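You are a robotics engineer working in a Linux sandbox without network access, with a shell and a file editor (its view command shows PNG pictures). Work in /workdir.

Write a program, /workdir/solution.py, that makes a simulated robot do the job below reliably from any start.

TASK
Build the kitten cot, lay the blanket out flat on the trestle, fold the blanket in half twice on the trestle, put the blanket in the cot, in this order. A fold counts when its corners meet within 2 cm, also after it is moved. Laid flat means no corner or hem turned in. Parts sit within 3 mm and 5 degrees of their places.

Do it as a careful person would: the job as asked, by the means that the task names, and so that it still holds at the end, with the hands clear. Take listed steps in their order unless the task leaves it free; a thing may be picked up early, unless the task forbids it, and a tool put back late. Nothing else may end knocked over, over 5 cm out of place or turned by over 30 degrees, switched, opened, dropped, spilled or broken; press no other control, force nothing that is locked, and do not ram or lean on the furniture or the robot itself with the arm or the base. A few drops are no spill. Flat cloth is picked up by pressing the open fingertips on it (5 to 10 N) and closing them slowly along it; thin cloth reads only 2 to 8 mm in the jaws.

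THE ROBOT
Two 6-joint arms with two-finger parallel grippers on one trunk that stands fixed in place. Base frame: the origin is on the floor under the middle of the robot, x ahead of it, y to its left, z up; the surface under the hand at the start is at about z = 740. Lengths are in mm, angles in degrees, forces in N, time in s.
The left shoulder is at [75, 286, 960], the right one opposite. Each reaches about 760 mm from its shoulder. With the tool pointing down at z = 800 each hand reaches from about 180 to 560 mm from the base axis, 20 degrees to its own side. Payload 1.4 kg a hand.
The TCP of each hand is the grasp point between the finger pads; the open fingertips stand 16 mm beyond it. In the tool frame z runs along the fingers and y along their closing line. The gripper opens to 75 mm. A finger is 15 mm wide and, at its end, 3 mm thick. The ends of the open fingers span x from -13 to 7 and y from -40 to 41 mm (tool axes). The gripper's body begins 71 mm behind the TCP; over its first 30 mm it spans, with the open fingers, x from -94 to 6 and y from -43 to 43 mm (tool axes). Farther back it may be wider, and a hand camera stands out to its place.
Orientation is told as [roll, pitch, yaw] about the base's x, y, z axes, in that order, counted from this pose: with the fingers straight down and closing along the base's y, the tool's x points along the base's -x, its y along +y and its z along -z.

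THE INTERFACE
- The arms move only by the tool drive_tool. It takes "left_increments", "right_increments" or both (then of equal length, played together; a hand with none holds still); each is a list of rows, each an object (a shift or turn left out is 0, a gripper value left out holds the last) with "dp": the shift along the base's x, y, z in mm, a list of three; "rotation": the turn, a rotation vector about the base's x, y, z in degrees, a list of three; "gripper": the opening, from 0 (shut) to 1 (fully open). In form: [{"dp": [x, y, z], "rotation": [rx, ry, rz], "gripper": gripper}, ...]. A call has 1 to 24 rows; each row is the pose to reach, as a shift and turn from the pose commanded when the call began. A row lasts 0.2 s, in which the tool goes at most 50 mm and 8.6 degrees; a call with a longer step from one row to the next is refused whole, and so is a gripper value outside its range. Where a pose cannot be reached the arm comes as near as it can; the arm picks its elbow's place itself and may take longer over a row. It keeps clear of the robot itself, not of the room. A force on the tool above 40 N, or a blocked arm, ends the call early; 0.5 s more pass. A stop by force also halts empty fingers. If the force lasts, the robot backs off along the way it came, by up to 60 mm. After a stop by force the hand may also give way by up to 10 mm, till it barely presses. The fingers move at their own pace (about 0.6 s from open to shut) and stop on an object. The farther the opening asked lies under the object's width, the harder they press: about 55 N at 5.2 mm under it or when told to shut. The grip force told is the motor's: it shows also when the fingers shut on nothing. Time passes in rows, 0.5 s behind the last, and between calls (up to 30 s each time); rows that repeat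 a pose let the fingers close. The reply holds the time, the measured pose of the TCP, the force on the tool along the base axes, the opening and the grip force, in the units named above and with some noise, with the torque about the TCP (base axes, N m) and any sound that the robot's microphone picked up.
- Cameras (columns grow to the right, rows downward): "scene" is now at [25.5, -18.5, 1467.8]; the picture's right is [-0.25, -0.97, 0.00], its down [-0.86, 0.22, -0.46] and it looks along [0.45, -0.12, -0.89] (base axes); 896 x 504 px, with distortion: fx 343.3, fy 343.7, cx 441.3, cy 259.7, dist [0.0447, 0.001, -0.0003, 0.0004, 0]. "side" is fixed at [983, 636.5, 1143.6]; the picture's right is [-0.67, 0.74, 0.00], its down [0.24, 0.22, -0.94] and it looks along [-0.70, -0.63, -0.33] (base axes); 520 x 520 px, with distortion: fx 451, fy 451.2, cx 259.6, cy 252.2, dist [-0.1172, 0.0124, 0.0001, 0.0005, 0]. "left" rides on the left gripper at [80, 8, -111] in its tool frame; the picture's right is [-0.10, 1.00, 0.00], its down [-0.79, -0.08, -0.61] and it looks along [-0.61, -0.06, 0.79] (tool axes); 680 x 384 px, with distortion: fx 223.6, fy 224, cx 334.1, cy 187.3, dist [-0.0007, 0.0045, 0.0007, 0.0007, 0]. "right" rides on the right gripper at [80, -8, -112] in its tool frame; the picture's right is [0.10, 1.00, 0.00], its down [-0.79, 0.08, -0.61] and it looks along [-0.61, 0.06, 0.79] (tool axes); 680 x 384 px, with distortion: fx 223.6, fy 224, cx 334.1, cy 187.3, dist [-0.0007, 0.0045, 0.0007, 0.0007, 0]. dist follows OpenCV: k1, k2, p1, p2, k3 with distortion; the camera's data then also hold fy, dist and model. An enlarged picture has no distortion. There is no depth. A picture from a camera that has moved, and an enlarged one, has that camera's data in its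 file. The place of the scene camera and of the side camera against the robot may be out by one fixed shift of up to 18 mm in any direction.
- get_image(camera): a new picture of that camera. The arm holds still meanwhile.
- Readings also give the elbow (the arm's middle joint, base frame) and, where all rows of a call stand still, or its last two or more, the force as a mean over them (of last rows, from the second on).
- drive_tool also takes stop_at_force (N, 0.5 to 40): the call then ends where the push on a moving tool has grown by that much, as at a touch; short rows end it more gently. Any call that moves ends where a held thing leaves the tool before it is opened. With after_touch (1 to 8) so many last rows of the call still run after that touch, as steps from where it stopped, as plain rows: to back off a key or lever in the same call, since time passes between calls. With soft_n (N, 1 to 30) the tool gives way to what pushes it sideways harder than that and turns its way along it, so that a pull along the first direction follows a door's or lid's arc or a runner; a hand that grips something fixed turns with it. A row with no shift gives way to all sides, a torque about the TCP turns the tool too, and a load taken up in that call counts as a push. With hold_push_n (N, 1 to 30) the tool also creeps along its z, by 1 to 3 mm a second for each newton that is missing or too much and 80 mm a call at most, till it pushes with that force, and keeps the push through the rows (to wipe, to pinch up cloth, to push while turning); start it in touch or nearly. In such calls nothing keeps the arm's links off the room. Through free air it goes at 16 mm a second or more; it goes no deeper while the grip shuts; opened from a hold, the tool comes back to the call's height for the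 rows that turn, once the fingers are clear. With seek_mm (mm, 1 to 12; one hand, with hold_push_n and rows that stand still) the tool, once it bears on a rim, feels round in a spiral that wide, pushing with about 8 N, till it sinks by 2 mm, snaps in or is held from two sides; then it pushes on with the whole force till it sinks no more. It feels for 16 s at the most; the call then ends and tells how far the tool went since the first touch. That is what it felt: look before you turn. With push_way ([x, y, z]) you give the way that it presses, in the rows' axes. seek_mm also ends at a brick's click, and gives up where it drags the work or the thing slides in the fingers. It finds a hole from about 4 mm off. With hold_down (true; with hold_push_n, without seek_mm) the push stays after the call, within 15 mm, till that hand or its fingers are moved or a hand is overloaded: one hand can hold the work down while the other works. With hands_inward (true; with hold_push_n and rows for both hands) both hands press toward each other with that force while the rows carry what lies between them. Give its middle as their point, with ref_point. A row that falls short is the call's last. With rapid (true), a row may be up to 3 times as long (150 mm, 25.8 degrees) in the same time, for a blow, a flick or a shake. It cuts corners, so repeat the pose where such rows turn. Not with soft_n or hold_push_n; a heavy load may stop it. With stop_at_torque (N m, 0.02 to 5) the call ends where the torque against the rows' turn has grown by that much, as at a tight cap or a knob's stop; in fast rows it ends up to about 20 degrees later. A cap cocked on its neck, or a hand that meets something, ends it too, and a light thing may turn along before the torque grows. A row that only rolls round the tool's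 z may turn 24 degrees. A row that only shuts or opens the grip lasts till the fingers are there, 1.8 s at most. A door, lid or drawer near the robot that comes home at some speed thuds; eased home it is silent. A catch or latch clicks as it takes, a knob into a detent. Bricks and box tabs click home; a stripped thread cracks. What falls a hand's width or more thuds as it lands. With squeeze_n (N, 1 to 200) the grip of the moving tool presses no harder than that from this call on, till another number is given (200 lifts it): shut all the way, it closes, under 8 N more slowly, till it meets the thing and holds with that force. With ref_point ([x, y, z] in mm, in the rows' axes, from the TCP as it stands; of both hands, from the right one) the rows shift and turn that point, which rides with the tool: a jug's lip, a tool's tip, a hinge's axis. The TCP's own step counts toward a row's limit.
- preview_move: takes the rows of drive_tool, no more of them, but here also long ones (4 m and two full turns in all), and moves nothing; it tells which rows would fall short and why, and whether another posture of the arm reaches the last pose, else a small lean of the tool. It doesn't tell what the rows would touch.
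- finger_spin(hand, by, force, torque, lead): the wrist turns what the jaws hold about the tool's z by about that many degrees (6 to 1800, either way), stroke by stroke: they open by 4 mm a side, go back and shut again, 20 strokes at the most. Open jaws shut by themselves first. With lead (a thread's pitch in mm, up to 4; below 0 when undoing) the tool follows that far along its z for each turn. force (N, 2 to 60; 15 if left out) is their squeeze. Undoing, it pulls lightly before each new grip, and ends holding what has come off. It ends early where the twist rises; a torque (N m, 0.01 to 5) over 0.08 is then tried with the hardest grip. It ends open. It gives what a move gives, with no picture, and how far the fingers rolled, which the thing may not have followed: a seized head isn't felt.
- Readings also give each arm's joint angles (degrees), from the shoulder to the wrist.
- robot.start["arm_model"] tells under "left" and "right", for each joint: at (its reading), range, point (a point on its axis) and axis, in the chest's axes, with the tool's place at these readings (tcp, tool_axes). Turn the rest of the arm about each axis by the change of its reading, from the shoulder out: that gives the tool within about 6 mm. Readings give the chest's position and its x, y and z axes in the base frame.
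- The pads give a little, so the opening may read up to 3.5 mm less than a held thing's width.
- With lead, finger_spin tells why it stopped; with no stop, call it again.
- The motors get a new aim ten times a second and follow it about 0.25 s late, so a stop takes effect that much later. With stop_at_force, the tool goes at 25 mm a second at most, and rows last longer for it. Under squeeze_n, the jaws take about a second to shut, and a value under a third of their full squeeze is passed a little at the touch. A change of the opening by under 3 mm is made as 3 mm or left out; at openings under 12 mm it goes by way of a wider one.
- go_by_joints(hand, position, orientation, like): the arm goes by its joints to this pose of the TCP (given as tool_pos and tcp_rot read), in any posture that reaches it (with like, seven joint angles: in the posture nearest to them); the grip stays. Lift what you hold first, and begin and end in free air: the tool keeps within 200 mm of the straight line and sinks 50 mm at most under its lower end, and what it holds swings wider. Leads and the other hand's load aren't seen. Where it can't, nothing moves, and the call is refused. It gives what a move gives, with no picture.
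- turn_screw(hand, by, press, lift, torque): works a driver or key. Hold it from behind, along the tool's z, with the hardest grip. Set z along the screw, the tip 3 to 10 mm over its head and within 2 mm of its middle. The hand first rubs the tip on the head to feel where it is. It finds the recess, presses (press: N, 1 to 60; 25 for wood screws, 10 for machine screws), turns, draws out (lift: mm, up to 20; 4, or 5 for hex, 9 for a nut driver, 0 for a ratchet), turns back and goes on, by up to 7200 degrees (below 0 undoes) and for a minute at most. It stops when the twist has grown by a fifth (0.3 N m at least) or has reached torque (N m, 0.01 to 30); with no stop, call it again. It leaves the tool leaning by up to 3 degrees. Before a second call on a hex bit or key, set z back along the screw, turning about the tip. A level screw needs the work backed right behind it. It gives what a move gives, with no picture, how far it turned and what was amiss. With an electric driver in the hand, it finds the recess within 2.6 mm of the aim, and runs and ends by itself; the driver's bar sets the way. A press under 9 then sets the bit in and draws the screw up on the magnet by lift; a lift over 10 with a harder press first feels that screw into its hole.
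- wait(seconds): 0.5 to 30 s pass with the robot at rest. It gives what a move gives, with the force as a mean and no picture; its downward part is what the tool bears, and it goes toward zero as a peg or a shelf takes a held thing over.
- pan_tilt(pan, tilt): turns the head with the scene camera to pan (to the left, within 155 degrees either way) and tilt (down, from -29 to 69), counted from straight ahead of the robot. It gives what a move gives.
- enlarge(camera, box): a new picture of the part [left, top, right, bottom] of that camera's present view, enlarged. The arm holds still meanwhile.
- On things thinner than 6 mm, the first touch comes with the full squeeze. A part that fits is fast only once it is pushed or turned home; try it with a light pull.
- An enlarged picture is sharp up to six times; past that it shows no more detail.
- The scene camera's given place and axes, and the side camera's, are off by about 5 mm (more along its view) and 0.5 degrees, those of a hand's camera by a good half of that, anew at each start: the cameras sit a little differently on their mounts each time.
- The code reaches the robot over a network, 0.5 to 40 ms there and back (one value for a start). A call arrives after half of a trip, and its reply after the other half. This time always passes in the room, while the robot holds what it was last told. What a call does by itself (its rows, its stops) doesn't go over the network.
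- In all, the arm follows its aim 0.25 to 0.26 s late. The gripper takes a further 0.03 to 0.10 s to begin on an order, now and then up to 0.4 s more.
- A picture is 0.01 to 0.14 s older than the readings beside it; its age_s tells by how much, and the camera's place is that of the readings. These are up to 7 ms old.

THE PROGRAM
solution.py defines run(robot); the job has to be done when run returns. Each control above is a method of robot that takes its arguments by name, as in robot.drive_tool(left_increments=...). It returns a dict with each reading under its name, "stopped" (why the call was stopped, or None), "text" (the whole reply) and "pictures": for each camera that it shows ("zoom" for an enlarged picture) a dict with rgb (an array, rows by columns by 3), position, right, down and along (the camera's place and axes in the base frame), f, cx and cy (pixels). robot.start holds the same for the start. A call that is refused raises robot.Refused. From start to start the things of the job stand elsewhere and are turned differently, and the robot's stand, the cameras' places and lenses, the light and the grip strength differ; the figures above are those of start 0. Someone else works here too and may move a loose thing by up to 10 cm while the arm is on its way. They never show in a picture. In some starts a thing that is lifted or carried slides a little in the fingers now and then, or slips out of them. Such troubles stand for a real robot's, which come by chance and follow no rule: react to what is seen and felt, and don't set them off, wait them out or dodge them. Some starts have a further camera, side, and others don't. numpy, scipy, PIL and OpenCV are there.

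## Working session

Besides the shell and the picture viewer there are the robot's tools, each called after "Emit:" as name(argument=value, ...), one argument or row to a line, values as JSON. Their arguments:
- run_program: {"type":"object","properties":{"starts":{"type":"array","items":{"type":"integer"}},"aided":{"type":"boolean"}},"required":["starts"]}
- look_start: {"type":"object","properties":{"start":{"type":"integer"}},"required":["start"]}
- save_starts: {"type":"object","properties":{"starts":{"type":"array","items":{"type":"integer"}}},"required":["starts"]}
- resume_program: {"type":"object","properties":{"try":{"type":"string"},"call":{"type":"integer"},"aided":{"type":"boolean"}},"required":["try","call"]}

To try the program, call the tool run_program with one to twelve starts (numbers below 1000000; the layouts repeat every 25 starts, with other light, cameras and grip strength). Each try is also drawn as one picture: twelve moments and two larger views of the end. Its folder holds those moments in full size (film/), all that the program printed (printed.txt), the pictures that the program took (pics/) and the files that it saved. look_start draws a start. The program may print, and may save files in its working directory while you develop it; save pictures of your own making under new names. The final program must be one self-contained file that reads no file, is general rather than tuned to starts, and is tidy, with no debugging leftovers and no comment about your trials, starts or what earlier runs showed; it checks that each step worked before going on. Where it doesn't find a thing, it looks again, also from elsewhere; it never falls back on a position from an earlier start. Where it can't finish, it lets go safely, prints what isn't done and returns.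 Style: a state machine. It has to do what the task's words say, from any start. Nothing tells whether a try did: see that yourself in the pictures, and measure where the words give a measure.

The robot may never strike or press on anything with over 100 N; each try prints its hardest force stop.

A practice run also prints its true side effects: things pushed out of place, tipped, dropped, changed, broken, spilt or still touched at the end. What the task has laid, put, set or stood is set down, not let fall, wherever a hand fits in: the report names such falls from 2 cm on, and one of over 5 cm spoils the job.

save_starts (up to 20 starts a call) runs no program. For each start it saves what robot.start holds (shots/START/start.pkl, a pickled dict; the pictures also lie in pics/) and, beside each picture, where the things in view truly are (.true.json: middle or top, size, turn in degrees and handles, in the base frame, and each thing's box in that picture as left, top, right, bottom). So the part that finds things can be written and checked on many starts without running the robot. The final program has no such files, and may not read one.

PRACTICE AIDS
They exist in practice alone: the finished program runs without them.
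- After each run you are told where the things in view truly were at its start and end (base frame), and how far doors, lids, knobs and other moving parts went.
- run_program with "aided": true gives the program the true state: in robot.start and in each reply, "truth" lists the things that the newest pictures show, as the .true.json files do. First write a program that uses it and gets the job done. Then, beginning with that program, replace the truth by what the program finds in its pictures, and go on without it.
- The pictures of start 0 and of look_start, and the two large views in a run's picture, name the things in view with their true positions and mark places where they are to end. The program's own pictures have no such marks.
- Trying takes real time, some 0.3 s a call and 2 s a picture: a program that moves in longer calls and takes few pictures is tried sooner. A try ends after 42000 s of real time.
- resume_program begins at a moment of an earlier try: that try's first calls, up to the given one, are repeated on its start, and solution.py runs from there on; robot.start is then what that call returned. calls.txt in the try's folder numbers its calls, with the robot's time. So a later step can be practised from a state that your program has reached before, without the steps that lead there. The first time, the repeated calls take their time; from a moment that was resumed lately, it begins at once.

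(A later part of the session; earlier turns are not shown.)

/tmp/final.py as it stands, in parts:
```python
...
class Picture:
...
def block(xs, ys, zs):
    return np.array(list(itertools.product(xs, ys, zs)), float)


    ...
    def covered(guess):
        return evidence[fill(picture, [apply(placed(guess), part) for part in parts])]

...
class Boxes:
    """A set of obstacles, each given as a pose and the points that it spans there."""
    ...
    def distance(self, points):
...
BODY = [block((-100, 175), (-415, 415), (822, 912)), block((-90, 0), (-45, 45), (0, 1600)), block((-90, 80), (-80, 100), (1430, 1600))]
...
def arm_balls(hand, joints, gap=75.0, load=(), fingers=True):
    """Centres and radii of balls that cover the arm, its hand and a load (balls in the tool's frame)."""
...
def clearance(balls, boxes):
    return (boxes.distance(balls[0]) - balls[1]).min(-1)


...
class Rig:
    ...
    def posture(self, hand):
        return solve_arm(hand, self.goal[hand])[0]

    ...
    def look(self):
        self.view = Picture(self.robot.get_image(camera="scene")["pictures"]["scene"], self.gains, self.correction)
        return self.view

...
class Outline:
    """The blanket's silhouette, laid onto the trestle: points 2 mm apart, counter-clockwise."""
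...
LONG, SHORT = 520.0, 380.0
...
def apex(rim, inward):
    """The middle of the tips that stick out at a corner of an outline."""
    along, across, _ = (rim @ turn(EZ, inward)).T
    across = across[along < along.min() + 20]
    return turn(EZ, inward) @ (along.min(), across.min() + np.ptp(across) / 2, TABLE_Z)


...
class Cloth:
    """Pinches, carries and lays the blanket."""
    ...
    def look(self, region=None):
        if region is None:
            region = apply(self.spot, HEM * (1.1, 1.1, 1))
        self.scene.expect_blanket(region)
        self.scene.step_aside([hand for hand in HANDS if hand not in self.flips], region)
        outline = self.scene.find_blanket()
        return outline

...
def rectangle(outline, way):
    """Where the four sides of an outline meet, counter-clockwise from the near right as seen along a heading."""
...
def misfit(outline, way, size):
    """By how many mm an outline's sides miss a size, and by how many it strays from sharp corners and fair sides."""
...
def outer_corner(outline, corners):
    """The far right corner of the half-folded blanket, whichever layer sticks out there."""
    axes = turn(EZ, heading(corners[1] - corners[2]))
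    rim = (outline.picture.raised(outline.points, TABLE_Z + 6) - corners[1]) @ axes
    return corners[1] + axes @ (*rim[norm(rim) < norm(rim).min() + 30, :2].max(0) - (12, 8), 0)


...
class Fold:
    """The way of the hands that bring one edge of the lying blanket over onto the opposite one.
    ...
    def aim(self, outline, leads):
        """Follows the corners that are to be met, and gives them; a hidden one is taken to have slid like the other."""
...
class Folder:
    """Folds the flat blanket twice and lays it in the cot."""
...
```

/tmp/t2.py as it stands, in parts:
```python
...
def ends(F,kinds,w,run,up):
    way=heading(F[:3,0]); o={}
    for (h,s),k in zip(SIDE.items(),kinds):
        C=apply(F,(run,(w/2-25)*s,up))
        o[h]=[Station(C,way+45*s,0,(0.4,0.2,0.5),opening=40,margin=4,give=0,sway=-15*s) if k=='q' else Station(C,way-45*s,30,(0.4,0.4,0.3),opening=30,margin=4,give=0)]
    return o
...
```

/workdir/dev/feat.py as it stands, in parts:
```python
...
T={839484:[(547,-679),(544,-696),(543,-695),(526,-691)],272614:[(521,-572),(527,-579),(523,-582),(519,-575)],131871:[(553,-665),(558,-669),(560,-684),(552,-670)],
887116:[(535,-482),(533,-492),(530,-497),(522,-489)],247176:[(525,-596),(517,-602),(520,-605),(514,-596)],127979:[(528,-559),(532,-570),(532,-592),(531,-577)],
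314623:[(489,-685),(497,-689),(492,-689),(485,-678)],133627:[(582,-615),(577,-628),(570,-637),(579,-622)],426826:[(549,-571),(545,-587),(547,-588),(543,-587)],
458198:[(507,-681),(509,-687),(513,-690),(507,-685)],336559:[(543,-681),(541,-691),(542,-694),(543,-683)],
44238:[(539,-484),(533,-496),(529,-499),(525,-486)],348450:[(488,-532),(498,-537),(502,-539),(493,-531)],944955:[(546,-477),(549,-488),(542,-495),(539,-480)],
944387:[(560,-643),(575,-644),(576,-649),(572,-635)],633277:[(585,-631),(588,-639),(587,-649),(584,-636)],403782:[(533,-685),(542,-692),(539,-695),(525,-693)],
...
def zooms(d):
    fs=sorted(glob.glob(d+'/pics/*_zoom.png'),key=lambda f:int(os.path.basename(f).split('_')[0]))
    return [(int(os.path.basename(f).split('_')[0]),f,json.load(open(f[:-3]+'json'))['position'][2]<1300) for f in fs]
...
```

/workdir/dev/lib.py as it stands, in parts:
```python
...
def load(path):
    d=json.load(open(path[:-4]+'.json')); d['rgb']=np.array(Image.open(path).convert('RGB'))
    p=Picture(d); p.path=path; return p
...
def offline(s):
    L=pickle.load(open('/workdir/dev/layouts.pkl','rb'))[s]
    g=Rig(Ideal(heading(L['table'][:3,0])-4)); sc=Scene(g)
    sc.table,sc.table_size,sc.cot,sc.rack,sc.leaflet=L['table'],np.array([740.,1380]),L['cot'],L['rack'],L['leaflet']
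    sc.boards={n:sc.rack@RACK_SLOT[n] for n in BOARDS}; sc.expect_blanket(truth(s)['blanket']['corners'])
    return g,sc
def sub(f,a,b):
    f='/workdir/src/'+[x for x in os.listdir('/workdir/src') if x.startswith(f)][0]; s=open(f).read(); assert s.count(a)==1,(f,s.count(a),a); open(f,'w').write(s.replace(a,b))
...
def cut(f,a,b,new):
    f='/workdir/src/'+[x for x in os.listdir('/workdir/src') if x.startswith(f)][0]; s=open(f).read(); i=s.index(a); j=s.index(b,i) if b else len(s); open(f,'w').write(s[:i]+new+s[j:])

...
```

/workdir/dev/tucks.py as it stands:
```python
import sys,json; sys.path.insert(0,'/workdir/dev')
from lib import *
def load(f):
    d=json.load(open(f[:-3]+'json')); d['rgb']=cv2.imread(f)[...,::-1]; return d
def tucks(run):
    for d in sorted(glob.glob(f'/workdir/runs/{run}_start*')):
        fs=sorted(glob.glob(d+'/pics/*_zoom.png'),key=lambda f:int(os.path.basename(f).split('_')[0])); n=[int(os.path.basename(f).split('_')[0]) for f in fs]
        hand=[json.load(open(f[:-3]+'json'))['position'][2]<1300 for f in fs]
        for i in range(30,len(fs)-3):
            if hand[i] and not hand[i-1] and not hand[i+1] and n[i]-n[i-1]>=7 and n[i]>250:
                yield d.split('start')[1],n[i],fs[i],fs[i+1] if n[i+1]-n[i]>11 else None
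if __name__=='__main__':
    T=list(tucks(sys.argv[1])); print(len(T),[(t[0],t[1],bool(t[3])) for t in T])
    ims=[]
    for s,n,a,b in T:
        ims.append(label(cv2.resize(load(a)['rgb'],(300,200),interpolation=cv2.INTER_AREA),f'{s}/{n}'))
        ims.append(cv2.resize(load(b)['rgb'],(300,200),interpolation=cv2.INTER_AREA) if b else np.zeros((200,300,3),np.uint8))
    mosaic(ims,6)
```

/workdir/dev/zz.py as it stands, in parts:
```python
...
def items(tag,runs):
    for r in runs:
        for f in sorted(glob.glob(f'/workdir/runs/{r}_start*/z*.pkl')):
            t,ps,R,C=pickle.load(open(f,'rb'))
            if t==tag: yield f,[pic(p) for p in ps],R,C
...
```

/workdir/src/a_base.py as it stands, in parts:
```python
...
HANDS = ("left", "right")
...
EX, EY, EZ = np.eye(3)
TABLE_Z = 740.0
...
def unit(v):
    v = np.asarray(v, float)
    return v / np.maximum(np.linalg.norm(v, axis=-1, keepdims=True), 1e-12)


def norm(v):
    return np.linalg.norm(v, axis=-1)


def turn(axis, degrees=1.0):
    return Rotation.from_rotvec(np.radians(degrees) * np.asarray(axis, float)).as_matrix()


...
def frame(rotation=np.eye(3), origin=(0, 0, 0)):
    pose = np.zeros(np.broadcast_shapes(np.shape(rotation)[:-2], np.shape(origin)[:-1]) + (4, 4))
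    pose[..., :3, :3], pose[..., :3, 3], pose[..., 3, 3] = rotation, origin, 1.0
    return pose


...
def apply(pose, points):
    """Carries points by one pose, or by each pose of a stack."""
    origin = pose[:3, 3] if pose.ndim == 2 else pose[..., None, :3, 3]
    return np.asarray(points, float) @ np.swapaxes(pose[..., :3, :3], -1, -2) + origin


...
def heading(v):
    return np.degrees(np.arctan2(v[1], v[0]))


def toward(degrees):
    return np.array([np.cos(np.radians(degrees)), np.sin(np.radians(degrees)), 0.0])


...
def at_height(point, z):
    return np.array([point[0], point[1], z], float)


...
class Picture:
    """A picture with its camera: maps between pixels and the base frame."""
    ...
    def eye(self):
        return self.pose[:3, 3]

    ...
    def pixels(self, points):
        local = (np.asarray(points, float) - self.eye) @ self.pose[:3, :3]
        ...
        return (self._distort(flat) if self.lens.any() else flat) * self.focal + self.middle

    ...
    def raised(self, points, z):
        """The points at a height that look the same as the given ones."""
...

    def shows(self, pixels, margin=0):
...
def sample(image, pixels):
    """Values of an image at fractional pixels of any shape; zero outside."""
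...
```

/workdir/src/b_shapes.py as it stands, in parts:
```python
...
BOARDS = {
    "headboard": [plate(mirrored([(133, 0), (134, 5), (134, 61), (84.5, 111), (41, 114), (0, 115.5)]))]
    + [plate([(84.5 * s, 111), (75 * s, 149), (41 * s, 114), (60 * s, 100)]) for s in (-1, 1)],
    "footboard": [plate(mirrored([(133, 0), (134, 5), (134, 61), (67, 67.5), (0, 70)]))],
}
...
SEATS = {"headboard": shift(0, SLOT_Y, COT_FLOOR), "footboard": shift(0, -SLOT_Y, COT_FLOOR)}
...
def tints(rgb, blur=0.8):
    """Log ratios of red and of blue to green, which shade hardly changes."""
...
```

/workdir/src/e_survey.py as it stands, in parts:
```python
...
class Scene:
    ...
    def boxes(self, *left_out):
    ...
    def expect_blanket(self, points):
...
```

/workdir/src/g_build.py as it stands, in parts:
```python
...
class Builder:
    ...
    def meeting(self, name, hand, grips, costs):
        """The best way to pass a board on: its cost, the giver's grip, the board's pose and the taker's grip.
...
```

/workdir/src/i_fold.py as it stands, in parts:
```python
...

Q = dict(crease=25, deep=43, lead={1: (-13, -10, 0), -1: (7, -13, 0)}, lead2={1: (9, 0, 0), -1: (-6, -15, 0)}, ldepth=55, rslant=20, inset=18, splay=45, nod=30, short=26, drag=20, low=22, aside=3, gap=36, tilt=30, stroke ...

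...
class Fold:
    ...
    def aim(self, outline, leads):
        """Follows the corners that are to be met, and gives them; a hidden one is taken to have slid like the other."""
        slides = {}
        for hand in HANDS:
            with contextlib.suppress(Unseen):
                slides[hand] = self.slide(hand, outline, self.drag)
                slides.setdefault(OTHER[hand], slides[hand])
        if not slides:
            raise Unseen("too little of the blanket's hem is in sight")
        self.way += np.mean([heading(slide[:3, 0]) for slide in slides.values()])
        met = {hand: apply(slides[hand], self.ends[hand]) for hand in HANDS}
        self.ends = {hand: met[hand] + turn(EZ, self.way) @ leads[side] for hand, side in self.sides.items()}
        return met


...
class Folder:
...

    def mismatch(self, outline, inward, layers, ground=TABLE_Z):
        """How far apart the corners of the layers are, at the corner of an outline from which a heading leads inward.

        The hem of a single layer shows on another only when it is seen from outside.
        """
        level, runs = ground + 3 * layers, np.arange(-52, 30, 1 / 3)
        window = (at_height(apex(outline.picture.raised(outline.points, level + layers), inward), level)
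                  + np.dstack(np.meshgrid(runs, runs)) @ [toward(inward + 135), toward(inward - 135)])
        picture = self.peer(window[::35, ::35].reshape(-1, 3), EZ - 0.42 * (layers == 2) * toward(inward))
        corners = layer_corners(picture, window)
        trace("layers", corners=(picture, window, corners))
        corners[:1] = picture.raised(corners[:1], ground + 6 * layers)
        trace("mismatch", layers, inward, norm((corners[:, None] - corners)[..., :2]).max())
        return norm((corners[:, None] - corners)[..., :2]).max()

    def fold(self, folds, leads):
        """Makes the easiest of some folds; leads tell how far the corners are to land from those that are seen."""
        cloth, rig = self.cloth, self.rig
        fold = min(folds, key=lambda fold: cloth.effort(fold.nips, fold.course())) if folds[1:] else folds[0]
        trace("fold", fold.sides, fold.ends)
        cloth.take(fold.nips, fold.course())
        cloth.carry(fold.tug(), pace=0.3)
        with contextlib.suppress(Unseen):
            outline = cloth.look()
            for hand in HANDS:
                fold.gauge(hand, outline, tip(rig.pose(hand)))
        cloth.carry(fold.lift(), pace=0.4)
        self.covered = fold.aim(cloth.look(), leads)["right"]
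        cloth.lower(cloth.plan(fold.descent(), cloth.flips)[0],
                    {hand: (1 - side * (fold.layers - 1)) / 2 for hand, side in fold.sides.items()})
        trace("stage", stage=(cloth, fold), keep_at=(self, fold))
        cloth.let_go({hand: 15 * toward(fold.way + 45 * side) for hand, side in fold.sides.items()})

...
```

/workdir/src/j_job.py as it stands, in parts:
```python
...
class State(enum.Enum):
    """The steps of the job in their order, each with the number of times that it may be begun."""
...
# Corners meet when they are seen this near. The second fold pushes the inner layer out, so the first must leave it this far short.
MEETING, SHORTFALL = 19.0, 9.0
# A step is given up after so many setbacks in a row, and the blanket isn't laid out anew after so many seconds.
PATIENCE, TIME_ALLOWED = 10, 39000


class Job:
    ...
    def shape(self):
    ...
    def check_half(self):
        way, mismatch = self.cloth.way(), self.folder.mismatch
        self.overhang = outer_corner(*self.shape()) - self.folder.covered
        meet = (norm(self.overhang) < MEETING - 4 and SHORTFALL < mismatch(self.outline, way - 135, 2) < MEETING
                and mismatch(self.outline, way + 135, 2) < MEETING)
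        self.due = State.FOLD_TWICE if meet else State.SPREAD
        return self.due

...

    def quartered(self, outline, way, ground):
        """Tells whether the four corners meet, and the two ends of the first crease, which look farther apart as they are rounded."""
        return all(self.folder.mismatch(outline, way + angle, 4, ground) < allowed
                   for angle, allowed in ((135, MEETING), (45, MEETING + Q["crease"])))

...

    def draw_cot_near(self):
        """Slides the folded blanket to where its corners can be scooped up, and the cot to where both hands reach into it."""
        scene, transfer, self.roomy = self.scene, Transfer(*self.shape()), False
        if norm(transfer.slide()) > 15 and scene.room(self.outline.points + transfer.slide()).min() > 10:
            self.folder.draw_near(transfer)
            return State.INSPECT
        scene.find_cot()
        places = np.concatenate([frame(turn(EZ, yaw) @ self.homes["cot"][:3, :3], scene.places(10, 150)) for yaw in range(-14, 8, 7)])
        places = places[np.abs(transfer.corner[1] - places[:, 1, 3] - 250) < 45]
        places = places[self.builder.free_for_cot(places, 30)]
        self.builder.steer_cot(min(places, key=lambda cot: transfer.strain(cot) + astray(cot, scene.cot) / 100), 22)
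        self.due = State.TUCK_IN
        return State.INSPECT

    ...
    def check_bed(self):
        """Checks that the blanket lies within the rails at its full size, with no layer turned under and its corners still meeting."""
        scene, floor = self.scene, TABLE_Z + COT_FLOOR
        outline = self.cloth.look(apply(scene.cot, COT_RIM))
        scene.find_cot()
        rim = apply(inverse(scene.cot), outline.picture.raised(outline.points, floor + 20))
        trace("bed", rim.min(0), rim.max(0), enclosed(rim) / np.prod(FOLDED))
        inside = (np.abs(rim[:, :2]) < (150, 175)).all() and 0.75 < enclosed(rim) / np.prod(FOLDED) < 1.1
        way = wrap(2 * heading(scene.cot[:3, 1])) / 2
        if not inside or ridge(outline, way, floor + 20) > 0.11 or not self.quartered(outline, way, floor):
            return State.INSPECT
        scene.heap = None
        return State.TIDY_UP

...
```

```bash
cd /workdir/dev && grep -n "def balance_colours" -A16 ../src/e_survey.py; grep -n "def colour_masks" -A14 ../src/*.py | cut -d- -f3-; grep -n "class Picture" -A60 ../src/*.py | cut -d- -f3-; sed -n 200,243p lib.py | cut -c1-260; cat make.py
```

```text
218:    def balance_colours(self):
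219-        """Scales the colours so that the robot's own grey beam has none."""
220-        view = self.rig.view
221-        pixels = view.pixels(block(np.linspace(60, 135, 12), np.linspace(-200, 200, 40), [900]))
222-        colour = np.median(sample(cv2.blur(view.rgb, (5, 5)), pixels[view.shows(pixels, 3)]), 0)
223-        if np.isfinite(colour).all():
224-            self.rig.gains = self.rig.gains * np.clip(colour[1] / colour, 0.8, 1.25)
225-
226-    def find_table(self, view):
227-        top = largest(opened(colour_masks(view)["green"], 5), 0.06)
228-        if top.sum() < 0.04 * top.size:
229-            return False
230-        rim = np.concatenate(cv2.findContours(top.view(np.uint8), cv2.RETR_EXTERNAL, cv2.CHAIN_APPROX_NONE)[0])
231-        centre, size, angle = cv2.minAreaRect(view.on_level(rim[:, 0], TABLE_Z)[:, :2].astype(np.float32))
232-        angle += 90 * (size[0] > size[1])
233-        angle += 180 * (toward(angle)[:2] @ centre < 0)
234-        self.table, self.table_size = frame(turn(EZ, angle), at_height(centre, TABLE_Z)), np.sort(size)
../src/e_survey.py:14:def colour_masks(picture):
    red, blue = tints(picture.rgb)
    light = cv2.GaussianBlur(picture.rgb[..., 1], (0, 0), 0.8)
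    green = (red < -0.11) & (blue > -0.42) & (blue < -0.04)
    level = np.median(light[green]) if green.any() else 100.0
    return {"green": green, "lawn": (red < 0) & (blue < -0.45),
            "wood": (red > 0.13) & (red < 0.5) & (blue < -0.3),
            "cloth": (red > 0.17) & (blue > -0.14) & (red + blue > 0.17),
            "white": (np.abs(red - 0.02) < 0.11) & (blue > -0.26) & (light > min(1.05 * level, 150))}


def largest(mask, share=1.0):
    """The largest patch of a mask, with those that have a given share of its size."""
    labels = ndimage.label(mask)[0]
    sizes = np.bincount(labels.ravel(), mask.ravel())
../src/a_base.py:154:class Picture:
    """A picture with its camera: maps between pixels and the base frame."""

    def __init__(self, data, gains=(1.0, 1.0, 1.0), correction=np.eye(4)):
        self.rgb = np.asarray(data["rgb"], np.float32) * np.float32(gains)
        axes = Rotation.from_matrix(np.array([data["right"], data["down"], data["along"]]).T)
        self.pose = correction @ frame(axes.as_matrix(), data["position"])
        self.focal = np.array([data["f"], data.get("fy", data["f"])], float)
        self.middle = np.array([data["cx"], data["cy"]], float)
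        self.lens = np.array(data.get("dist", np.zeros(5)), float)
        self.size = np.array(self.rgb.shape[1::-1])
        self.hidden = np.zeros(self.rgb.shape[:2], bool)

    @property
    def eye(self):
        return self.pose[:3, 3]

    def _distort(self, p):
        k1, k2, p1, p2, k3 = self.lens
        x, y = p[..., 0], p[..., 1]
        r2 = x * x + y * y
        gain = 1 + r2 * (k1 + r2 * (k2 + r2 * k3))
        return np.stack([x * gain + 2 * p1 * x * y + p2 * (r2 + 2 * x * x),
                         y * gain + 2 * p2 * x * y + p1 * (r2 + 2 * y * y)], -1)

    def pixels(self, points):
        local = (np.asarray(points, float) - self.eye) @ self.pose[:3, :3]
        flat = local[..., :2] / np.maximum(local[..., 2], 0.2 * norm(local[..., :2]) + 1e-6)[..., None]
        return (self._distort(flat) if self.lens.any() else flat) * self.focal + self.middle

    def rays(self, pixels):
        seen = flat = (np.asarray(pixels, float) - self.middle) / self.focal
        for _ in range(8 if self.lens.any() else 0):
            flat = flat + 0.9 * (seen - self._distort(flat))
        return unit(np.concatenate([flat, np.ones(flat.shape[:-1] + (1,))], -1) @ self.pose[:3, :3].T)

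    def on_level(self, pixels, z):
        rays = self.rays(pixels)
        return self.eye + rays * ((z - self.eye[2]) / np.minimum(rays[..., 2], -1e-3))[..., None]

    def raised(self, points, z):
        """The points at a height that look the same as the given ones."""
        return self.on_level(self.pixels(points), z)

    def shows(self, pixels, margin=0):
        return np.all((pixels >= margin) & (pixels <= self.size - 1 - margin), -1)


def sample(image, pixels):
    """Values of an image at fractional pixels of any shape; zero outside."""
    flat = np.asarray(pixels, np.float32).reshape(-1, 2)
    count = len(flat)
    flat = np.concatenate([flat, np.zeros((1024 - count % 1024, 2), np.float32)]).reshape(-1, 1024, 2)
    values = cv2.remap(image, flat, None, cv2.INTER_LINEAR)
    return values.reshape((-1,) + image.shape[2:])[:count].reshape(np.shape(pixels)[:-1] + image.shape[2:])
class Replay:
    """feeds a recorded try back to the program"""
    class Refused(Exception): pass
    def __init__(s,d,start):
        s.C=calls(d); s.files=sorted(f for f in glob.glob(d+'/pics/*.png') if not os.path.basename(f).startswith('000')); s.n=0; s.T={}
        s.files.sort(key=lambda f:int(os.path.basename(f).split('_')[0]))
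        f=d+'/start.pkl'
        s.start=pickle.load(open(f if os.path.exists(f) else f'/workdir/shots/{start}/start.pkl','rb'))
    def __getattr__(s,name):
        def call(**k):
            if s.n>=len(s.C): raise EOFError
            c=s.C[s.n]; s.n+=1; assert c[1]==name,(s.n,c[1],name)
            r=dict(c[3]); s.T.update({o['name']:o for o in r.get('truth',[])})
            if name in ('enlarge','get_image'):
                f=s.files.pop(0); d=json.load(open(f[:-4]+'.json')); d['rgb']=np.array(Image.open(f).convert('RGB'))
                r['pictures']={'zoom' if name=='enlarge' else k['camera']:d}
            return r
        return call
def checkpoint(g,*objs):
    r=g.robot; g.robot=None; rd=g.reading; g.reading={a:b for a,b in rd.items() if a!='pictures'}
    pickle.dump((g,)+objs,open(f'cp{r.n}.pkl','wb')); g.robot=r; log('checkpoint',r.n)
def restore(robot,path):
    o=pickle.load(open(path,'rb')); o[0].robot=robot; robot.start['pictures']={'scene':0,'left':0,'right':0,**pickle.load(open(os.path.dirname(path)+'/start.pkl','rb'))['pictures']}; return o

def why(e): log('TROUBLE',str(e)[:150],[(t.name,t.lineno) for t in traceback.extract_tb(e.__traceback__)[1:]])

VARY={}; _rng=np.random.default_rng()
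def vary(VARY):
    d={}
    for k,v in VARY.items(): x=v[_rng.integers(len(v))]; d.update(zip(k.split(','),x) if ',' in k else {k:x})
    for k,x in d.items(): (Q if k in Q else P)[k]=x
    log('FOLDV',d)
def film(c,hand='right'):
    t=tip(c.rig.pose(hand)); m=(t+at_height(SPY[0].T['blanket']['centre'] if t[2]>1100 and t[1]>-250 else c.scene.cot[:3,3],770))/2
    p=c.rig.close_up(m+block((-190,190),(-190,190),[0]),0); return cv2.resize(u8(p),(p.size[0]*270//p.size[1],270),interpolation=cv2.INTER_AREA)

HALT=[]; PEEK=[]; CAP=[1e9]
def side_view(at,w=170,h=80,size=(640,300)):
    s=SPY[0]; p=Picture(pickle.load(open(f'/workdir/shots/{start_no()}/start.pkl','rb'))['pictures']['side']); u=p.pixels(at); k=np.array([w,h])*p.focal[0]/norm(p.eye-at)
    return cv2.resize(np.asarray(s.enlarge(camera='side',box=[int(v) for v in np.clip(np.r_[u-k,u+k],0,520)])['pictures']['zoom']['rgb']).astype(np.uint8),size,interpolation=cv2.INTER_AREA)
def sheet(ims,cols=3):
    ims=ims+[ims[0]*0]*(-len(ims)%cols); trace('scoop',img=np.concatenate([np.concatenate(ims[i:i+cols],1) for i in range(0,len(ims),cols)],0))
def pop():
    L=open('/workdir/dev/queue.txt').read().strip().split('\n'); open('/workdir/dev/queue.txt','w').write('\n'.join(L[1:])); log('BEGIN',time.ctime(),L[0]); return L[0]
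"""concatenates src into one file, without trace lines and with the dev dicts inlined"""
import glob,re,sys,ast
s=''.join(open(f).read() for f in sorted(glob.glob('/workdir/src/*.py')))
D={}
for n in 'PQ':
    m=re.search(rf'^{n} = (dict\(.*\))\n',s,re.M)
    if m: D[n]=eval(m[1]); s=s.replace(m[0],'')
s=re.sub(r'\b([PQ])\["(\w+)"\]',lambda m:repr(D[m[1]][m[2]]),s)
s=re.sub(r'^ +trace\(.*\n','',s,flags=re.M)
s=re.sub(r'\n{4,}','\n\n\n',s)
ast.parse(s); assert 'trace' not in s
open(sys.argv[1] if sys.argv[1:] else '/workdir/solution.py','w').write(s); print(s.count('\n'),'lines')
```

```bash
cd /workdir/dev && cat > track.py <<'E'
from feat import *
import lib; lib.trace=lambda *a,**k:None
BODYB=Boxes((np.eye(4),p) for p in BODY); yes=lambda r:np.ones(len(r))
def gains(d):
    v=Picture(load(sorted(glob.glob(d+'/pics/*_scene.png'))[0])); px=v.pixels(block(np.linspace(60,135,12),np.linspace(-200,200,40),[900])); c=np.median(sample(cv2.blur(v.rgb,(5,5)),px[v.shows(px,3)]),0); return np.clip(c[1]/c,.8,1.25)
def chain(Z,q,g):
    O=lambda i:Outline(Picture(load(Z[i][1]),g),yes); H=[i for i in range(q-7,q) if Z[i][2]]; h=H[0]-1
    flat=next(o for i in range(h-3,h-8,-1) for o in [O(i)] if np.less(misfit(o,0,(392,515)),(20,16)).all())
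    c=rectangle(flat,0); way=heading(c[1]+c[2]-c[0]-c[3]); crease,back=(c[[0,3]]+c[[1,2]])/2,unit(c[0]-c[1]); nearest=np.interp(c[3,1],(250,300),(305,255))
    drag=max(x for x in range(30,221,5) if x==30 or (crease+x*back)[:,0].min()>nearest)
    cov=Fold(flat,c,{'left':1,'right':-1},1,drag,BODYB).aim(O(h-1),Q['lead'])['right']; half=O(h); c=rectangle(half,way); ov=outer_corner(half,c)-cov
    c[1]=outer_corner(half,c)-ov/2+turn(EZ,way)@(4,-6,0); f=Fold(half,np.roll(c,1,0),{'left':1,'right':-1},2,np.clip(-40-c[1,1],30,LONG/2-15),BODYB); met=f.aim(O(q-1),Q['lead2'])['left']
    quarter=O(q); c=rectangle(quarter,way); A=turn(EZ,way-90)
    return np.r_[(ov@A)[:2],((outer_corner(quarter,c)-met)@A)[:2]]
if __name__=='__main__':
  out={}
  for s,t in T.items():
    d=glob.glob(f'/workdir/runs/13[67]_start{s}')[0]; g=gains(d); Z=[z for z in zooms(d) if not os.path.exists(d+'/pics/%03d_scene.png'%(z[0]+1))]; H=[i for i,z in enumerate(Z) if z[2]][-7:]
    f=chain(Z,H[2]-1,g); t=np.array(t,float); t=(t-t[0])[:,::-1]*(-1,1); out[s]=f,t; print(s,f,(f[2:]+f[:2]/2),t[1:].ravel().astype(int),round(norm(t[:,None]-t).max(),1),flush=True)
  pickle.dump(out,open('/tmp/track.pkl','wb'))
E
time python3 track.py
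```

```text
839484 [ 2.1  2.  -4.5  5.8] [-3.5  6.8] [ 17  -3  16  -4  12 -21] 24.2
272614 [-4.  -2.7 -2.6 -4.5] [-4.6 -5.9] [ 7  6 10  2  3 -2] 10.2
131871 [-1.8  3.6 18.2  6.4] [17.3  8.2] [ 4  5 19  7  5 -1] 20.2
887116 [-1.9  9.3  7.1  9.4] [ 6.2 14.1] [ 10  -2  15  -5   7 -13] 15.8
247176 [-4.1 -3.2 10.6  2.3] [8.5 0.6] [  6  -8   9  -5   0 -11] 11.0
127979 [-0.1  4.1 22.2  2. ] [22.1  4. ] [11  4 33  4 18  3] 33.2
314623 [-4.4  8.2  0.5  9. ] [-1.7 13.1] [ 4  8  4  3 -7 -4] 16.3
133627 [-6.2 -1.1  7.1 -0.2] [ 4.  -0.7] [ 13  -5  22 -12   7  -3] 25.1
426826 [0.6 6.4 5.8 3. ] [6.1 6.3] [16 -4 17 -2 16 -6] 17.1
458198 [ 0.6 10.2  8.9  8.9] [ 9.2 14. ] [6 2 9 6 4 0] 10.8
336559 [-2.3  5.7  2.8  4.8] [1.6 7.6] [10 -2 13 -1  2  0] 13.0
44238 [-0.5  4.6  5.2  5.8] [5.  8.1] [ 12  -6  15 -10   2 -14] 18.0
348450 [ 2.7  2.4 -2.   5.4] [-0.7  6.6] [ 5 10  7 14 -1  5] 15.7
944955 [-1.4  2.8 14.8  0.2] [14.1  1.5] [11  3 18 -4  3 -7] 18.4
944387 [2.7 2.2 1.8 7.3] [3.2 8.4] [ 1 15  6 16 -8 12] 17.1
633277 [-4.7  4.4 16.3  9.8] [14. 12.] [ 8  3 18  2  5 -1] 18.1
403782 [-5.7  7.7 -3.4  5.9] [-6.3  9.7] [ 7  9 10  6  8 -8] 17.0
122972 [-1.1 -8.  11.7  4.5] [11.1  0.5] [ 6 -4 15 -5  3 -6] 15.8
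687066 [ 0.6 -4.5  0.2  3.9] [0.5 1.6] [ 1  5  5  4 -5  1] 10.4
945140 [-9.7  3.2  2.1  5.6] [-2.8  7.2] [ 7 14 11  9  9 10] 15.7
304559 [2.5 9.7 4.1 3.5] [5.4 8.3] [ 13   1  11   4   2 -10] 16.6
real	0m11.080s
user	0m18.623s
sys	0m0.543s
```

```bash
cd /workdir/dev && python3 - <<'E'
from lib import *
sub('i_','lead2={1: (9, 0, 0)','lead2={1: (6, 0, 0)')
sub('i_','''        """Follows the corners that are to be met, and gives them; a hidden one''','''        """Follows the corners that are to be met, and gives them by side; a hidden one''')
sub('i_','''        met = {hand: apply(slides[hand], self.ends[hand]) for hand in HANDS}
        self.ends = {hand: met[hand] + turn''','''        met = {side: apply(slides[hand], self.ends[hand]) for hand, side in self.sides.items()}
        self.ends = {hand: met[side] + turn''')
sub('i_','fold.aim(cloth.look(), leads)["right"]','fold.aim(cloth.look(), leads)')
sub('i_','def mismatch(self, outline, inward, layers, ground=TABLE_Z):','def mismatch(self, outline, inward, layers, ground=TABLE_Z, upward=EZ):')
sub('i_','.reshape(-1, 3), EZ - 0.42 *','.reshape(-1, 3), upward - 0.42 *')
sub('j_','''MEETING, SHORTFALL = 19.0, 9.0
''','''MEETING, SHORTFALL = 19.0, 9.0
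# The upper layers may reach this far past the lower corners, for they creep on a little on the way to the cot.
OVERSHOOT = 12.0
''')
sub('j_','- self.folder.covered\n','- self.folder.covered[-1]\n')
cut('j_','    def quartered(','    def draw_cot_near(','''    def quartered(self, outline, way, ground, upward=EZ):
        """Tells whether the four corners meet, and the two ends of the first crease, which look farther apart as they are rounded."""
        mismatch = self.folder.mismatch
        return mismatch(outline, way + 135, 4, ground, upward) < MEETING and mismatch(outline, way + 45, 4, ground) < MEETING + 25

    def check_quarter(self):
        """The lower corners may be hidden, so it also goes by where they were seen before the upper ones came down."""
        way = self.cloth.way()
        past = (outer_corner(*self.shape()) - self.folder.covered[1]) @ toward(way - 90)
        self.due = State.DRAW_COT_NEAR if past < OVERSHOOT and self.quartered(self.outline, way, TABLE_Z) else State.SPREAD
        return self.due

''')
sub('j_','''with no layer turned under and its corners still meeting."""
''','''with no layer turned under and its corners still meeting.

        It looks at them from beyond the open edge, where the bottom one shows under the others.
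        """
''')
sub('j_','not self.quartered(outline, way, floor):','not self.quartered(outline, way, floor, EZ + 0.3 * toward(way)):')
E
grep -n "covered\|\.aim(" ../src/*.py | cut -c1-170; grep -n "seated" ../src/e_survey.py ../src/g_build.py | cut -c1-190; cat ../src/c_room.py | sed -n 1,60p; grep -n "def strain" -A22 ../src/f_reach.py; grep -n "def boxes" -A22 ../src/e_survey.py; grep -n "def arm_balls" -B22 -A22 ../src/a_base.py
```

```text
../src/b_shapes.py:213:    def covered(guess):
../src/b_shapes.py:218:                     key=lambda guess: -covered(guess).sum())
../src/b_shapes.py:219:    best = min((optimize.minimize(lambda guess: -covered(guess).sum(), guess, method="Nelder-Mead", options={
../src/b_shapes.py:222:    return placed(best), covered(best).sum() / max(len(covered(best)), 1)
../src/i_fold.py:245:        self.covered = None
../src/i_fold.py:297:        self.covered = fold.aim(cloth.look(), leads)
../src/j_job.py:193:        self.overhang = outer_corner(*self.shape()) - self.folder.covered[-1]
../src/j_job.py:212:        past = (outer_corner(*self.shape()) - self.folder.covered[1]) @ toward(way - 90)
../src/e_survey.py:124:        self.boards, self.seated, self.sightings = {}, [], {hand: [] for hand in HANDS}
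../src/e_survey.py:270:        self.boards.update({name: pose @ SEATS[name] for name in self.seated})
../src/e_survey.py:278:                evidence = self.evidence("wood", () if self.seated else ("white", "cloth"), self.behind_leaflet())
../src/e_survey.py:282:            picture = self.close_up(("cot", *self.seated), apply(guess, np.concatenate(COT)))
../src/e_survey.py:284:                boards = [apply(guess @ SEATS[name], part * (1.02, 1.6, 1.03)) for name in self.seated for part in BOARDS[name]]
../src/g_build.py:146:        around = scene.boxes("cot", "table", *scene.seated)
../src/g_build.py:147:        rim = np.concatenate([COT_RIM] + [apply(SEATS[name], part[::2]) for name in scene.seated for part in BOARDS[name]])
../src/g_build.py:181:                       + strain(rig, hand, np.r_[poses, poses @ STAND_OFF], scene.boxes("cot", "blanket", *scene.seated)).max(0)
../src/g_build.py:270:        boxes = self.scene.boxes("cot", name, *self.scene.seated) + Boxes((cot, part) for part in COT_BOXES)
../src/g_build.py:540:            scene.seated.append(name)


# ---------------------------------------------------------------- clearances

class Boxes:
    """A set of obstacles, each given as a pose and the points that it spans there."""

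    def __init__(self, items):
        self.items = list(items)

    def __add__(self, other):
        return Boxes(self.items + other.items)

    def distance(self, points):
        nearest = np.full(np.shape(points)[:-1], 1e3)
        for pose, corners in self.items:
            low, high = corners.min(0), corners.max(0)
            beyond = np.abs(apply(inverse(pose), points) - (low + high) / 2) - (high - low) / 2
            nearest = np.minimum(nearest, norm(np.maximum(beyond, 0)) + np.minimum(beyond.max(-1), 0))
        return nearest


BEAM = block((-100, 160), (-402, 402), (840, 900))
BODY = [block((-100, 175), (-415, 415), (822, 912)), block((-90, 0), (-45, 45), (0, 1600)), block((-90, 80), (-80, 100), (1430, 1600))]
TABLE_TOP = Boxes([(np.eye(4), block((-2000, 2000), (-2000, 2000), (0, TABLE_Z)))])
FINGER_BALLS = np.array([(0, 2, 11, 5), (-5, 3, -2, 8), (-5, 6, -24, 11), (-28, 5, -20, 9),
                         (-8, 11, -48, 14), (-45, 11, -46, 14), (-82, 11, -52, 14)], float)
HAND_BALLS = np.array([(-15, 25, -78, 22), (-15, -25, -78, 22), (-73, 25, -80, 25), (-73, -25, -80, 25),
                       (-44, 0, -115, 34), (-50, 0, -166, 44), (86, 0, -120, 22), (40, 0, -120, 12)], float)
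LINK_BALLS = np.array([(0, 0.25, 0, 36), (0, 0.45, 0, 36), (0, 0.65, 0, 38), (0, 0.83, 0, 43), (1, 0, 0, 48),
                       (1, 0.14, 30, 48), (1, 0.28, 48, 52), (1, 0.47, 35, 40), (1, 0.65, 22, 33),
                       (1, 0.82, 11, 33), (2, 0, 0, 45), (2, 0.85, 45, 34)])


def hand_balls(gap):
    return np.concatenate([HAND_BALLS] + [(FINGER_BALLS + (0, gap / 2, 0, 0)) * (1, s, 1, 1) for s in (-1, 1)])


def arm_balls(hand, joints, gap=75.0, load=(), fingers=True):
    """Centres and radii of balls that cover the arm, its hand and a load (balls in the tool's frame)."""
    points, pose = arm_points(hand, joints)
    local = np.r_[hand_balls(gap) if fingers else HAND_BALLS, np.reshape(load, (-1, 4))]
    link, share = LINK_BALLS[:, 0].astype(int), LINK_BALLS[:, 1:2]
    spans = np.diff(points, axis=-2)[..., link, :]
    crooks = np.cross(unit(spans), about(2, np.radians(joints[..., :1]))[..., 1])
    centres = points[..., link, :] + share * spans + LINK_BALLS[:, 2:3] * crooks
    return np.concatenate([centres, apply(pose, local[:, :3])], -2), np.r_[LINK_BALLS[:, 3], local[:, 3]]


def clearance(balls, boxes):
    return (boxes.distance(balls[0]) - balls[1]).min(-1)


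def between(first, second):
    """The least distance between two sets of balls."""
    distances = norm(first[0][..., :, None, :] - second[0][..., None, :, :])
    return (distances - first[1][:, None] - second[1]).min((-1, -2))


def sight(eye, points, balls):
127:    def boxes(self, *left_out):
128-        items = [(pose, np.concatenate(BOARDS[name])) for name, pose in self.boards.items() if name not in left_out]
129-        if self.cot is not None and "cot" not in left_out:
130-            items += [(self.cot, part) for part in COT_BOXES]
131-        if self.heap is not None and "blanket" not in left_out:
132-            items.append(self.heap)
133-        if self.rack is not None and "rack" not in left_out:
134-            items.append((self.rack, RACK))
135-        if self.leaflet is not None and "leaflet" not in left_out:
136-            items.append((self.leaflet @ frame(turn(EX, -26.6)), block((-210, 210), (0, 110), (0, 297))))
137-        return self.body + Boxes(items + ([] if "table" in left_out else TABLE_TOP.items))
138-
139-    def room(self, points, **moved):
140-        """How far points on the trestle are from the things that stand on it, some of which may be thought of as moved."""
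141-        parts = {"cot": COT_RIM, "rack": RACK, "leaflet": LEAFLET[0]}
142-        things = ((moved.get(name, getattr(self, name)), part) for name, part in parts.items())
143-        return Boxes((pose, np.r_[part - 500 * EZ, part + 500 * EZ]) for pose, part in things if pose is not None).distance(points)
144-
145-    def rest(self, hands=HANDS, which=0):
146-        self.rig.travel({hand: rest_pose(hand, which) for hand in hands}, self.boxes())
147-
148-    def step_aside(self, hands, points):
149-        """Moves arms as little as it takes for the head camera to see the points."""
```

```bash
cd /workdir/dev && sed -n 208,217p ../src/e_survey.py; grep -n "^BOARDS\|^SEATS\|^COT_BOXES\|^COT_FLOOR\|^COT_RIM\|^HEAD\|^COT =" -A3 ../src/b_shapes.py | cut -c1-200; cat > peer_off.py <<'E'
from feat import *
import lib; lib.trace=lambda *a,**k:None
class Got(Exception): pass
ims=[]
for s,t in T.items():
    Z=zooms(glob.glob(f'/workdir/runs/13[67]_start{s}')[0]); H=[i for i,z in enumerate(Z) if z[2]][-7:]
    o=Outline(Picture(load(Z[H[4]+1][1])),lambda r:np.ones(len(r))); rim=o.picture.raised(o.points,788); c,sz,a=cv2.minAreaRect(rim[:,:2].astype(np.float32)); way=(a+45)%90-45
    g,sc=offline(s%25); sc.cot=frame(turn(EZ,way-90),at_height(c,740)-5*toward(way)); sc.seated=list(BOARDS); sc.boards={n:sc.cot@SEATS[n] for n in BOARDS}; sc.expect_blanket(o.points)
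    f=Folder(Cloth(g,sc))
    def cu(points,m,hand): raise Got(points.mean(0),hand)
    g.close_up=cu; out=[]
    for lean in (0,.3):
        try: f.mismatch(o,way+135,4,768,EZ+lean*toward(way))
        except Got as e:
            c0,h=e.args; eye=apply(g.goal[h],g.hand_views[h].eye); d=(eye-c0)@turn(EZ,way); tipc=at_height(apex(rim,way+135),772); hb=Boxes((sc.boards['headboard'],p) for p in BOARDS['headboard'])
            out+=[h[0],(100*d[:2]/d[2]).round(),round(d[2]),'clear',round(clearance(arm_balls(h,g.posture(h),75),sc.boxes())),'hb',round(clearance(arm_balls(h,g.posture(h),75),hb)),'sight',round(hb.distance(np.linspace(eye,tipc,60)).min()),'|']
    p=load(Z[H[5]][1])['rgb']; lo=p[p.shape[0]//2:,:p.shape[1]//16]
    print(s,round(way),*out,'%.2f'%sum(tints(lo,2.)).max(),flush=True)
E
time python3 peer_off.py
```

```text
            picture.hidden |= fill(picture, [side for side in sides if apply(inverse(guess), side)[:, 2].max() > 0
                                             and guess[2, 3] < TABLE_Z + POST_TOP + 25])
        pose, support = fit_shape(views, guess, (24, 6), loose, swelling=1.0)
        for angle in (0, -1.35 * loose[0][1], 1.35 * loose[0][1]):
            if support < 0.87:
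                tipped = guess @ frame(turn(EY, angle), pivot) @ inverse(shift(pivot))
                pose, support = max((pose, support), fit_shape(views, tipped, (14, 6), loose, swelling=1.0), key=lambda fit: fit[1])
        trace("board", name, support, (inverse(guess) @ pose)[:3, 3], turn_vector((inverse(guess) @ pose)[:3, :3]), board=name, pose=inverse(self.cot) @ pose, show=(picture, BOARDS[name], pose))
        return pose if support > (0.68 if lookout else 0.55) else None

17:COT_FLOOR, POST_TOP, SLOT_Y, BOARD_HALF = 28.0, 85.0, 172.0, 134.0
18:COT = [block((-136, 136), (-188, 188), (20, COT_FLOOR))] + [
19-    part * (sx, sy, 1) for sx in (-1, 1) for sy in (-1, 1) for part in (
20-        block((136, 147), (0, 157), (12, 59)), block((135.5, 149), (156.5, 188), (0, POST_TOP)),
21-        block((125.5, 136), (156.5, 166), (COT_FLOOR, POST_TOP)),
--
23:COT_BOXES = [block((-136, 136), (-188, 188), (0, COT_FLOOR))] + [
24-    part * (sx, 1, 1) for sx in (-1, 1) for part in (
25-        block((136, 147), (-157, 157), (0, 59)), block((125.5, 149), (156.5, 188), (0, POST_TOP)),
26-        block((125.5, 149), (-188, -156.5), (0, POST_TOP)))]
27:COT_RIM = np.r_[block((-149, 149), np.linspace(-188, 188, 9), [20]), block(np.linspace(-149, 149, 7), (-188, 188), [20])]
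28:BOARDS = {
29-    "headboard": [plate(mirrored([(133, 0), (134, 5), (134, 61), (84.5, 111), (41, 114), (0, 115.5)]))]
30-    + [plate([(84.5 * s, 111), (75 * s, 149), (41 * s, 114), (60 * s, 100)]) for s in (-1, 1)],
31-    "footboard": [plate(mirrored([(133, 0), (134, 5), (134, 61), (67, 67.5), (0, 70)]))],
--
34:SEATS = {"headboard": shift(0, SLOT_Y, COT_FLOOR), "footboard": shift(0, -SLOT_Y, COT_FLOOR)}
35-RACK = block((-80, 80), (-47, 47), (0, 26))
36-EMPTY_RACK = [block((-80, 80), (-47, 47), (0, 6))] + [block((-75, 75), (y - 4, y + 4), (6, 26)) for y in (-35, -15, 15, 35)]
37-RACK_SLOT = {"headboard": shift(0, 25, 6), "footboard": shift(0, -25, 6)}
839484 1 r [0. 0.] 230 clear 54 hb 78 sight 67 | r [30.  0.] 200 clear 38 hb 59 sight 38 | -0.01
272614 -1 r [ 0. -0.] 230 clear 54 hb 70 sight 61 | r [30. -0.] 200 clear 38 hb 58 sight 32 | -0.03
131871 6 r [-0. -0.] 230 clear 54 hb 84 sight 63 | r [30.  0.] 200 clear 38 hb 61 sight 35 | -0.07
887116 1 r [0. 0.] 230 clear 54 hb 85 sight 70 | r [30. -0.] 200 clear 38 hb 63 sight 41 | -0.03
247176 1 r [0. 0.] 230 clear 53 hb 76 sight 66 | r [30. -0.] 200 clear 38 hb 58 sight 37 | 0.02
127979 -1 r [0. 0.] 230 clear 54 hb 73 sight 60 | r [30.  0.] 200 clear 38 hb 60 sight 31 | -0.07
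314623 8 r [0. 0.] 230 clear 54 hb 84 sight 63 | r [30.  0.] 200 clear 38 hb 61 sight 34 | 0.00
133627 2 r [0. 0.] 230 clear 38 hb 38 sight 64 | r [6. 6.] 200 clear 24 hb 26 sight 62 | -0.02
426826 0 r [ 0. -0.] 230 clear 50 hb 75 sight 62 | r [30. -0.] 200 clear 37 hb 61 sight 33 | -0.05
458198 4 r [0. 0.] 230 clear 51 hb 75 sight 58 | r [30. -0.] 200 clear 34 hb 60 sight 30 | -0.01
336559 2 r [-0. -0.] 230 clear 54 hb 77 sight 62 | r [30.  0.] 200 clear 38 hb 60 sight 33 | -0.04
44238 0 r [0. 0.] 230 clear 54 hb 76 sight 62 | r [30.  0.] 200 clear 38 hb 60 sight 33 | 0.03
348450 -5 r [-0. -0.] 230 clear 48 hb 48 sight 63 | r [30. -0.] 200 clear 38 hb 57 sight 34 | -0.03
944955 3 r [0. 0.] 230 clear 54 hb 80 sight 66 | r [30.  0.] 200 clear 38 hb 60 sight 37 | 0.01
944387 -7 r [ 0. -0.] 230 clear 54 hb 80 sight 59 | r [5. 5.] 230 clear 53 hb 64 sight 56 | -0.04
633277 0 r [ 0. -0.] 230 clear 54 hb 89 sight 66 | r [30.  0.] 200 clear 42 hb 58 sight 37 | -0.03
403782 3 r [0. 0.] 230 clear 54 hb 78 sight 63 | r [30. -0.] 200 clear 38 hb 60 sight 34 | -0.03
122972 0 r [0. 0.] 230 clear 54 hb 77 sight 61 | r [30. -0.] 200 clear 38 hb 62 sight 32 | -0.00
687066 -2 r [ 0. -0.] 230 clear 54 hb 68 sight 62 | r [30.  0.] 200 clear 38 hb 57 sight 33 | -0.04
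945140 -4 r [ 0. -0.] 230 clear 44 hb 44 sight 64 | r [5. 4.] 230 clear 32 hb 34 sight 61 | -0.05
304559 5 r [-0.  0.] 230 clear 54 hb 83 sight 65 | r [30.  0.] 200 clear 38 hb 61 sight 36 | -0.04
real	0m3.855s
user	0m3.537s
sys	0m0.268s
```

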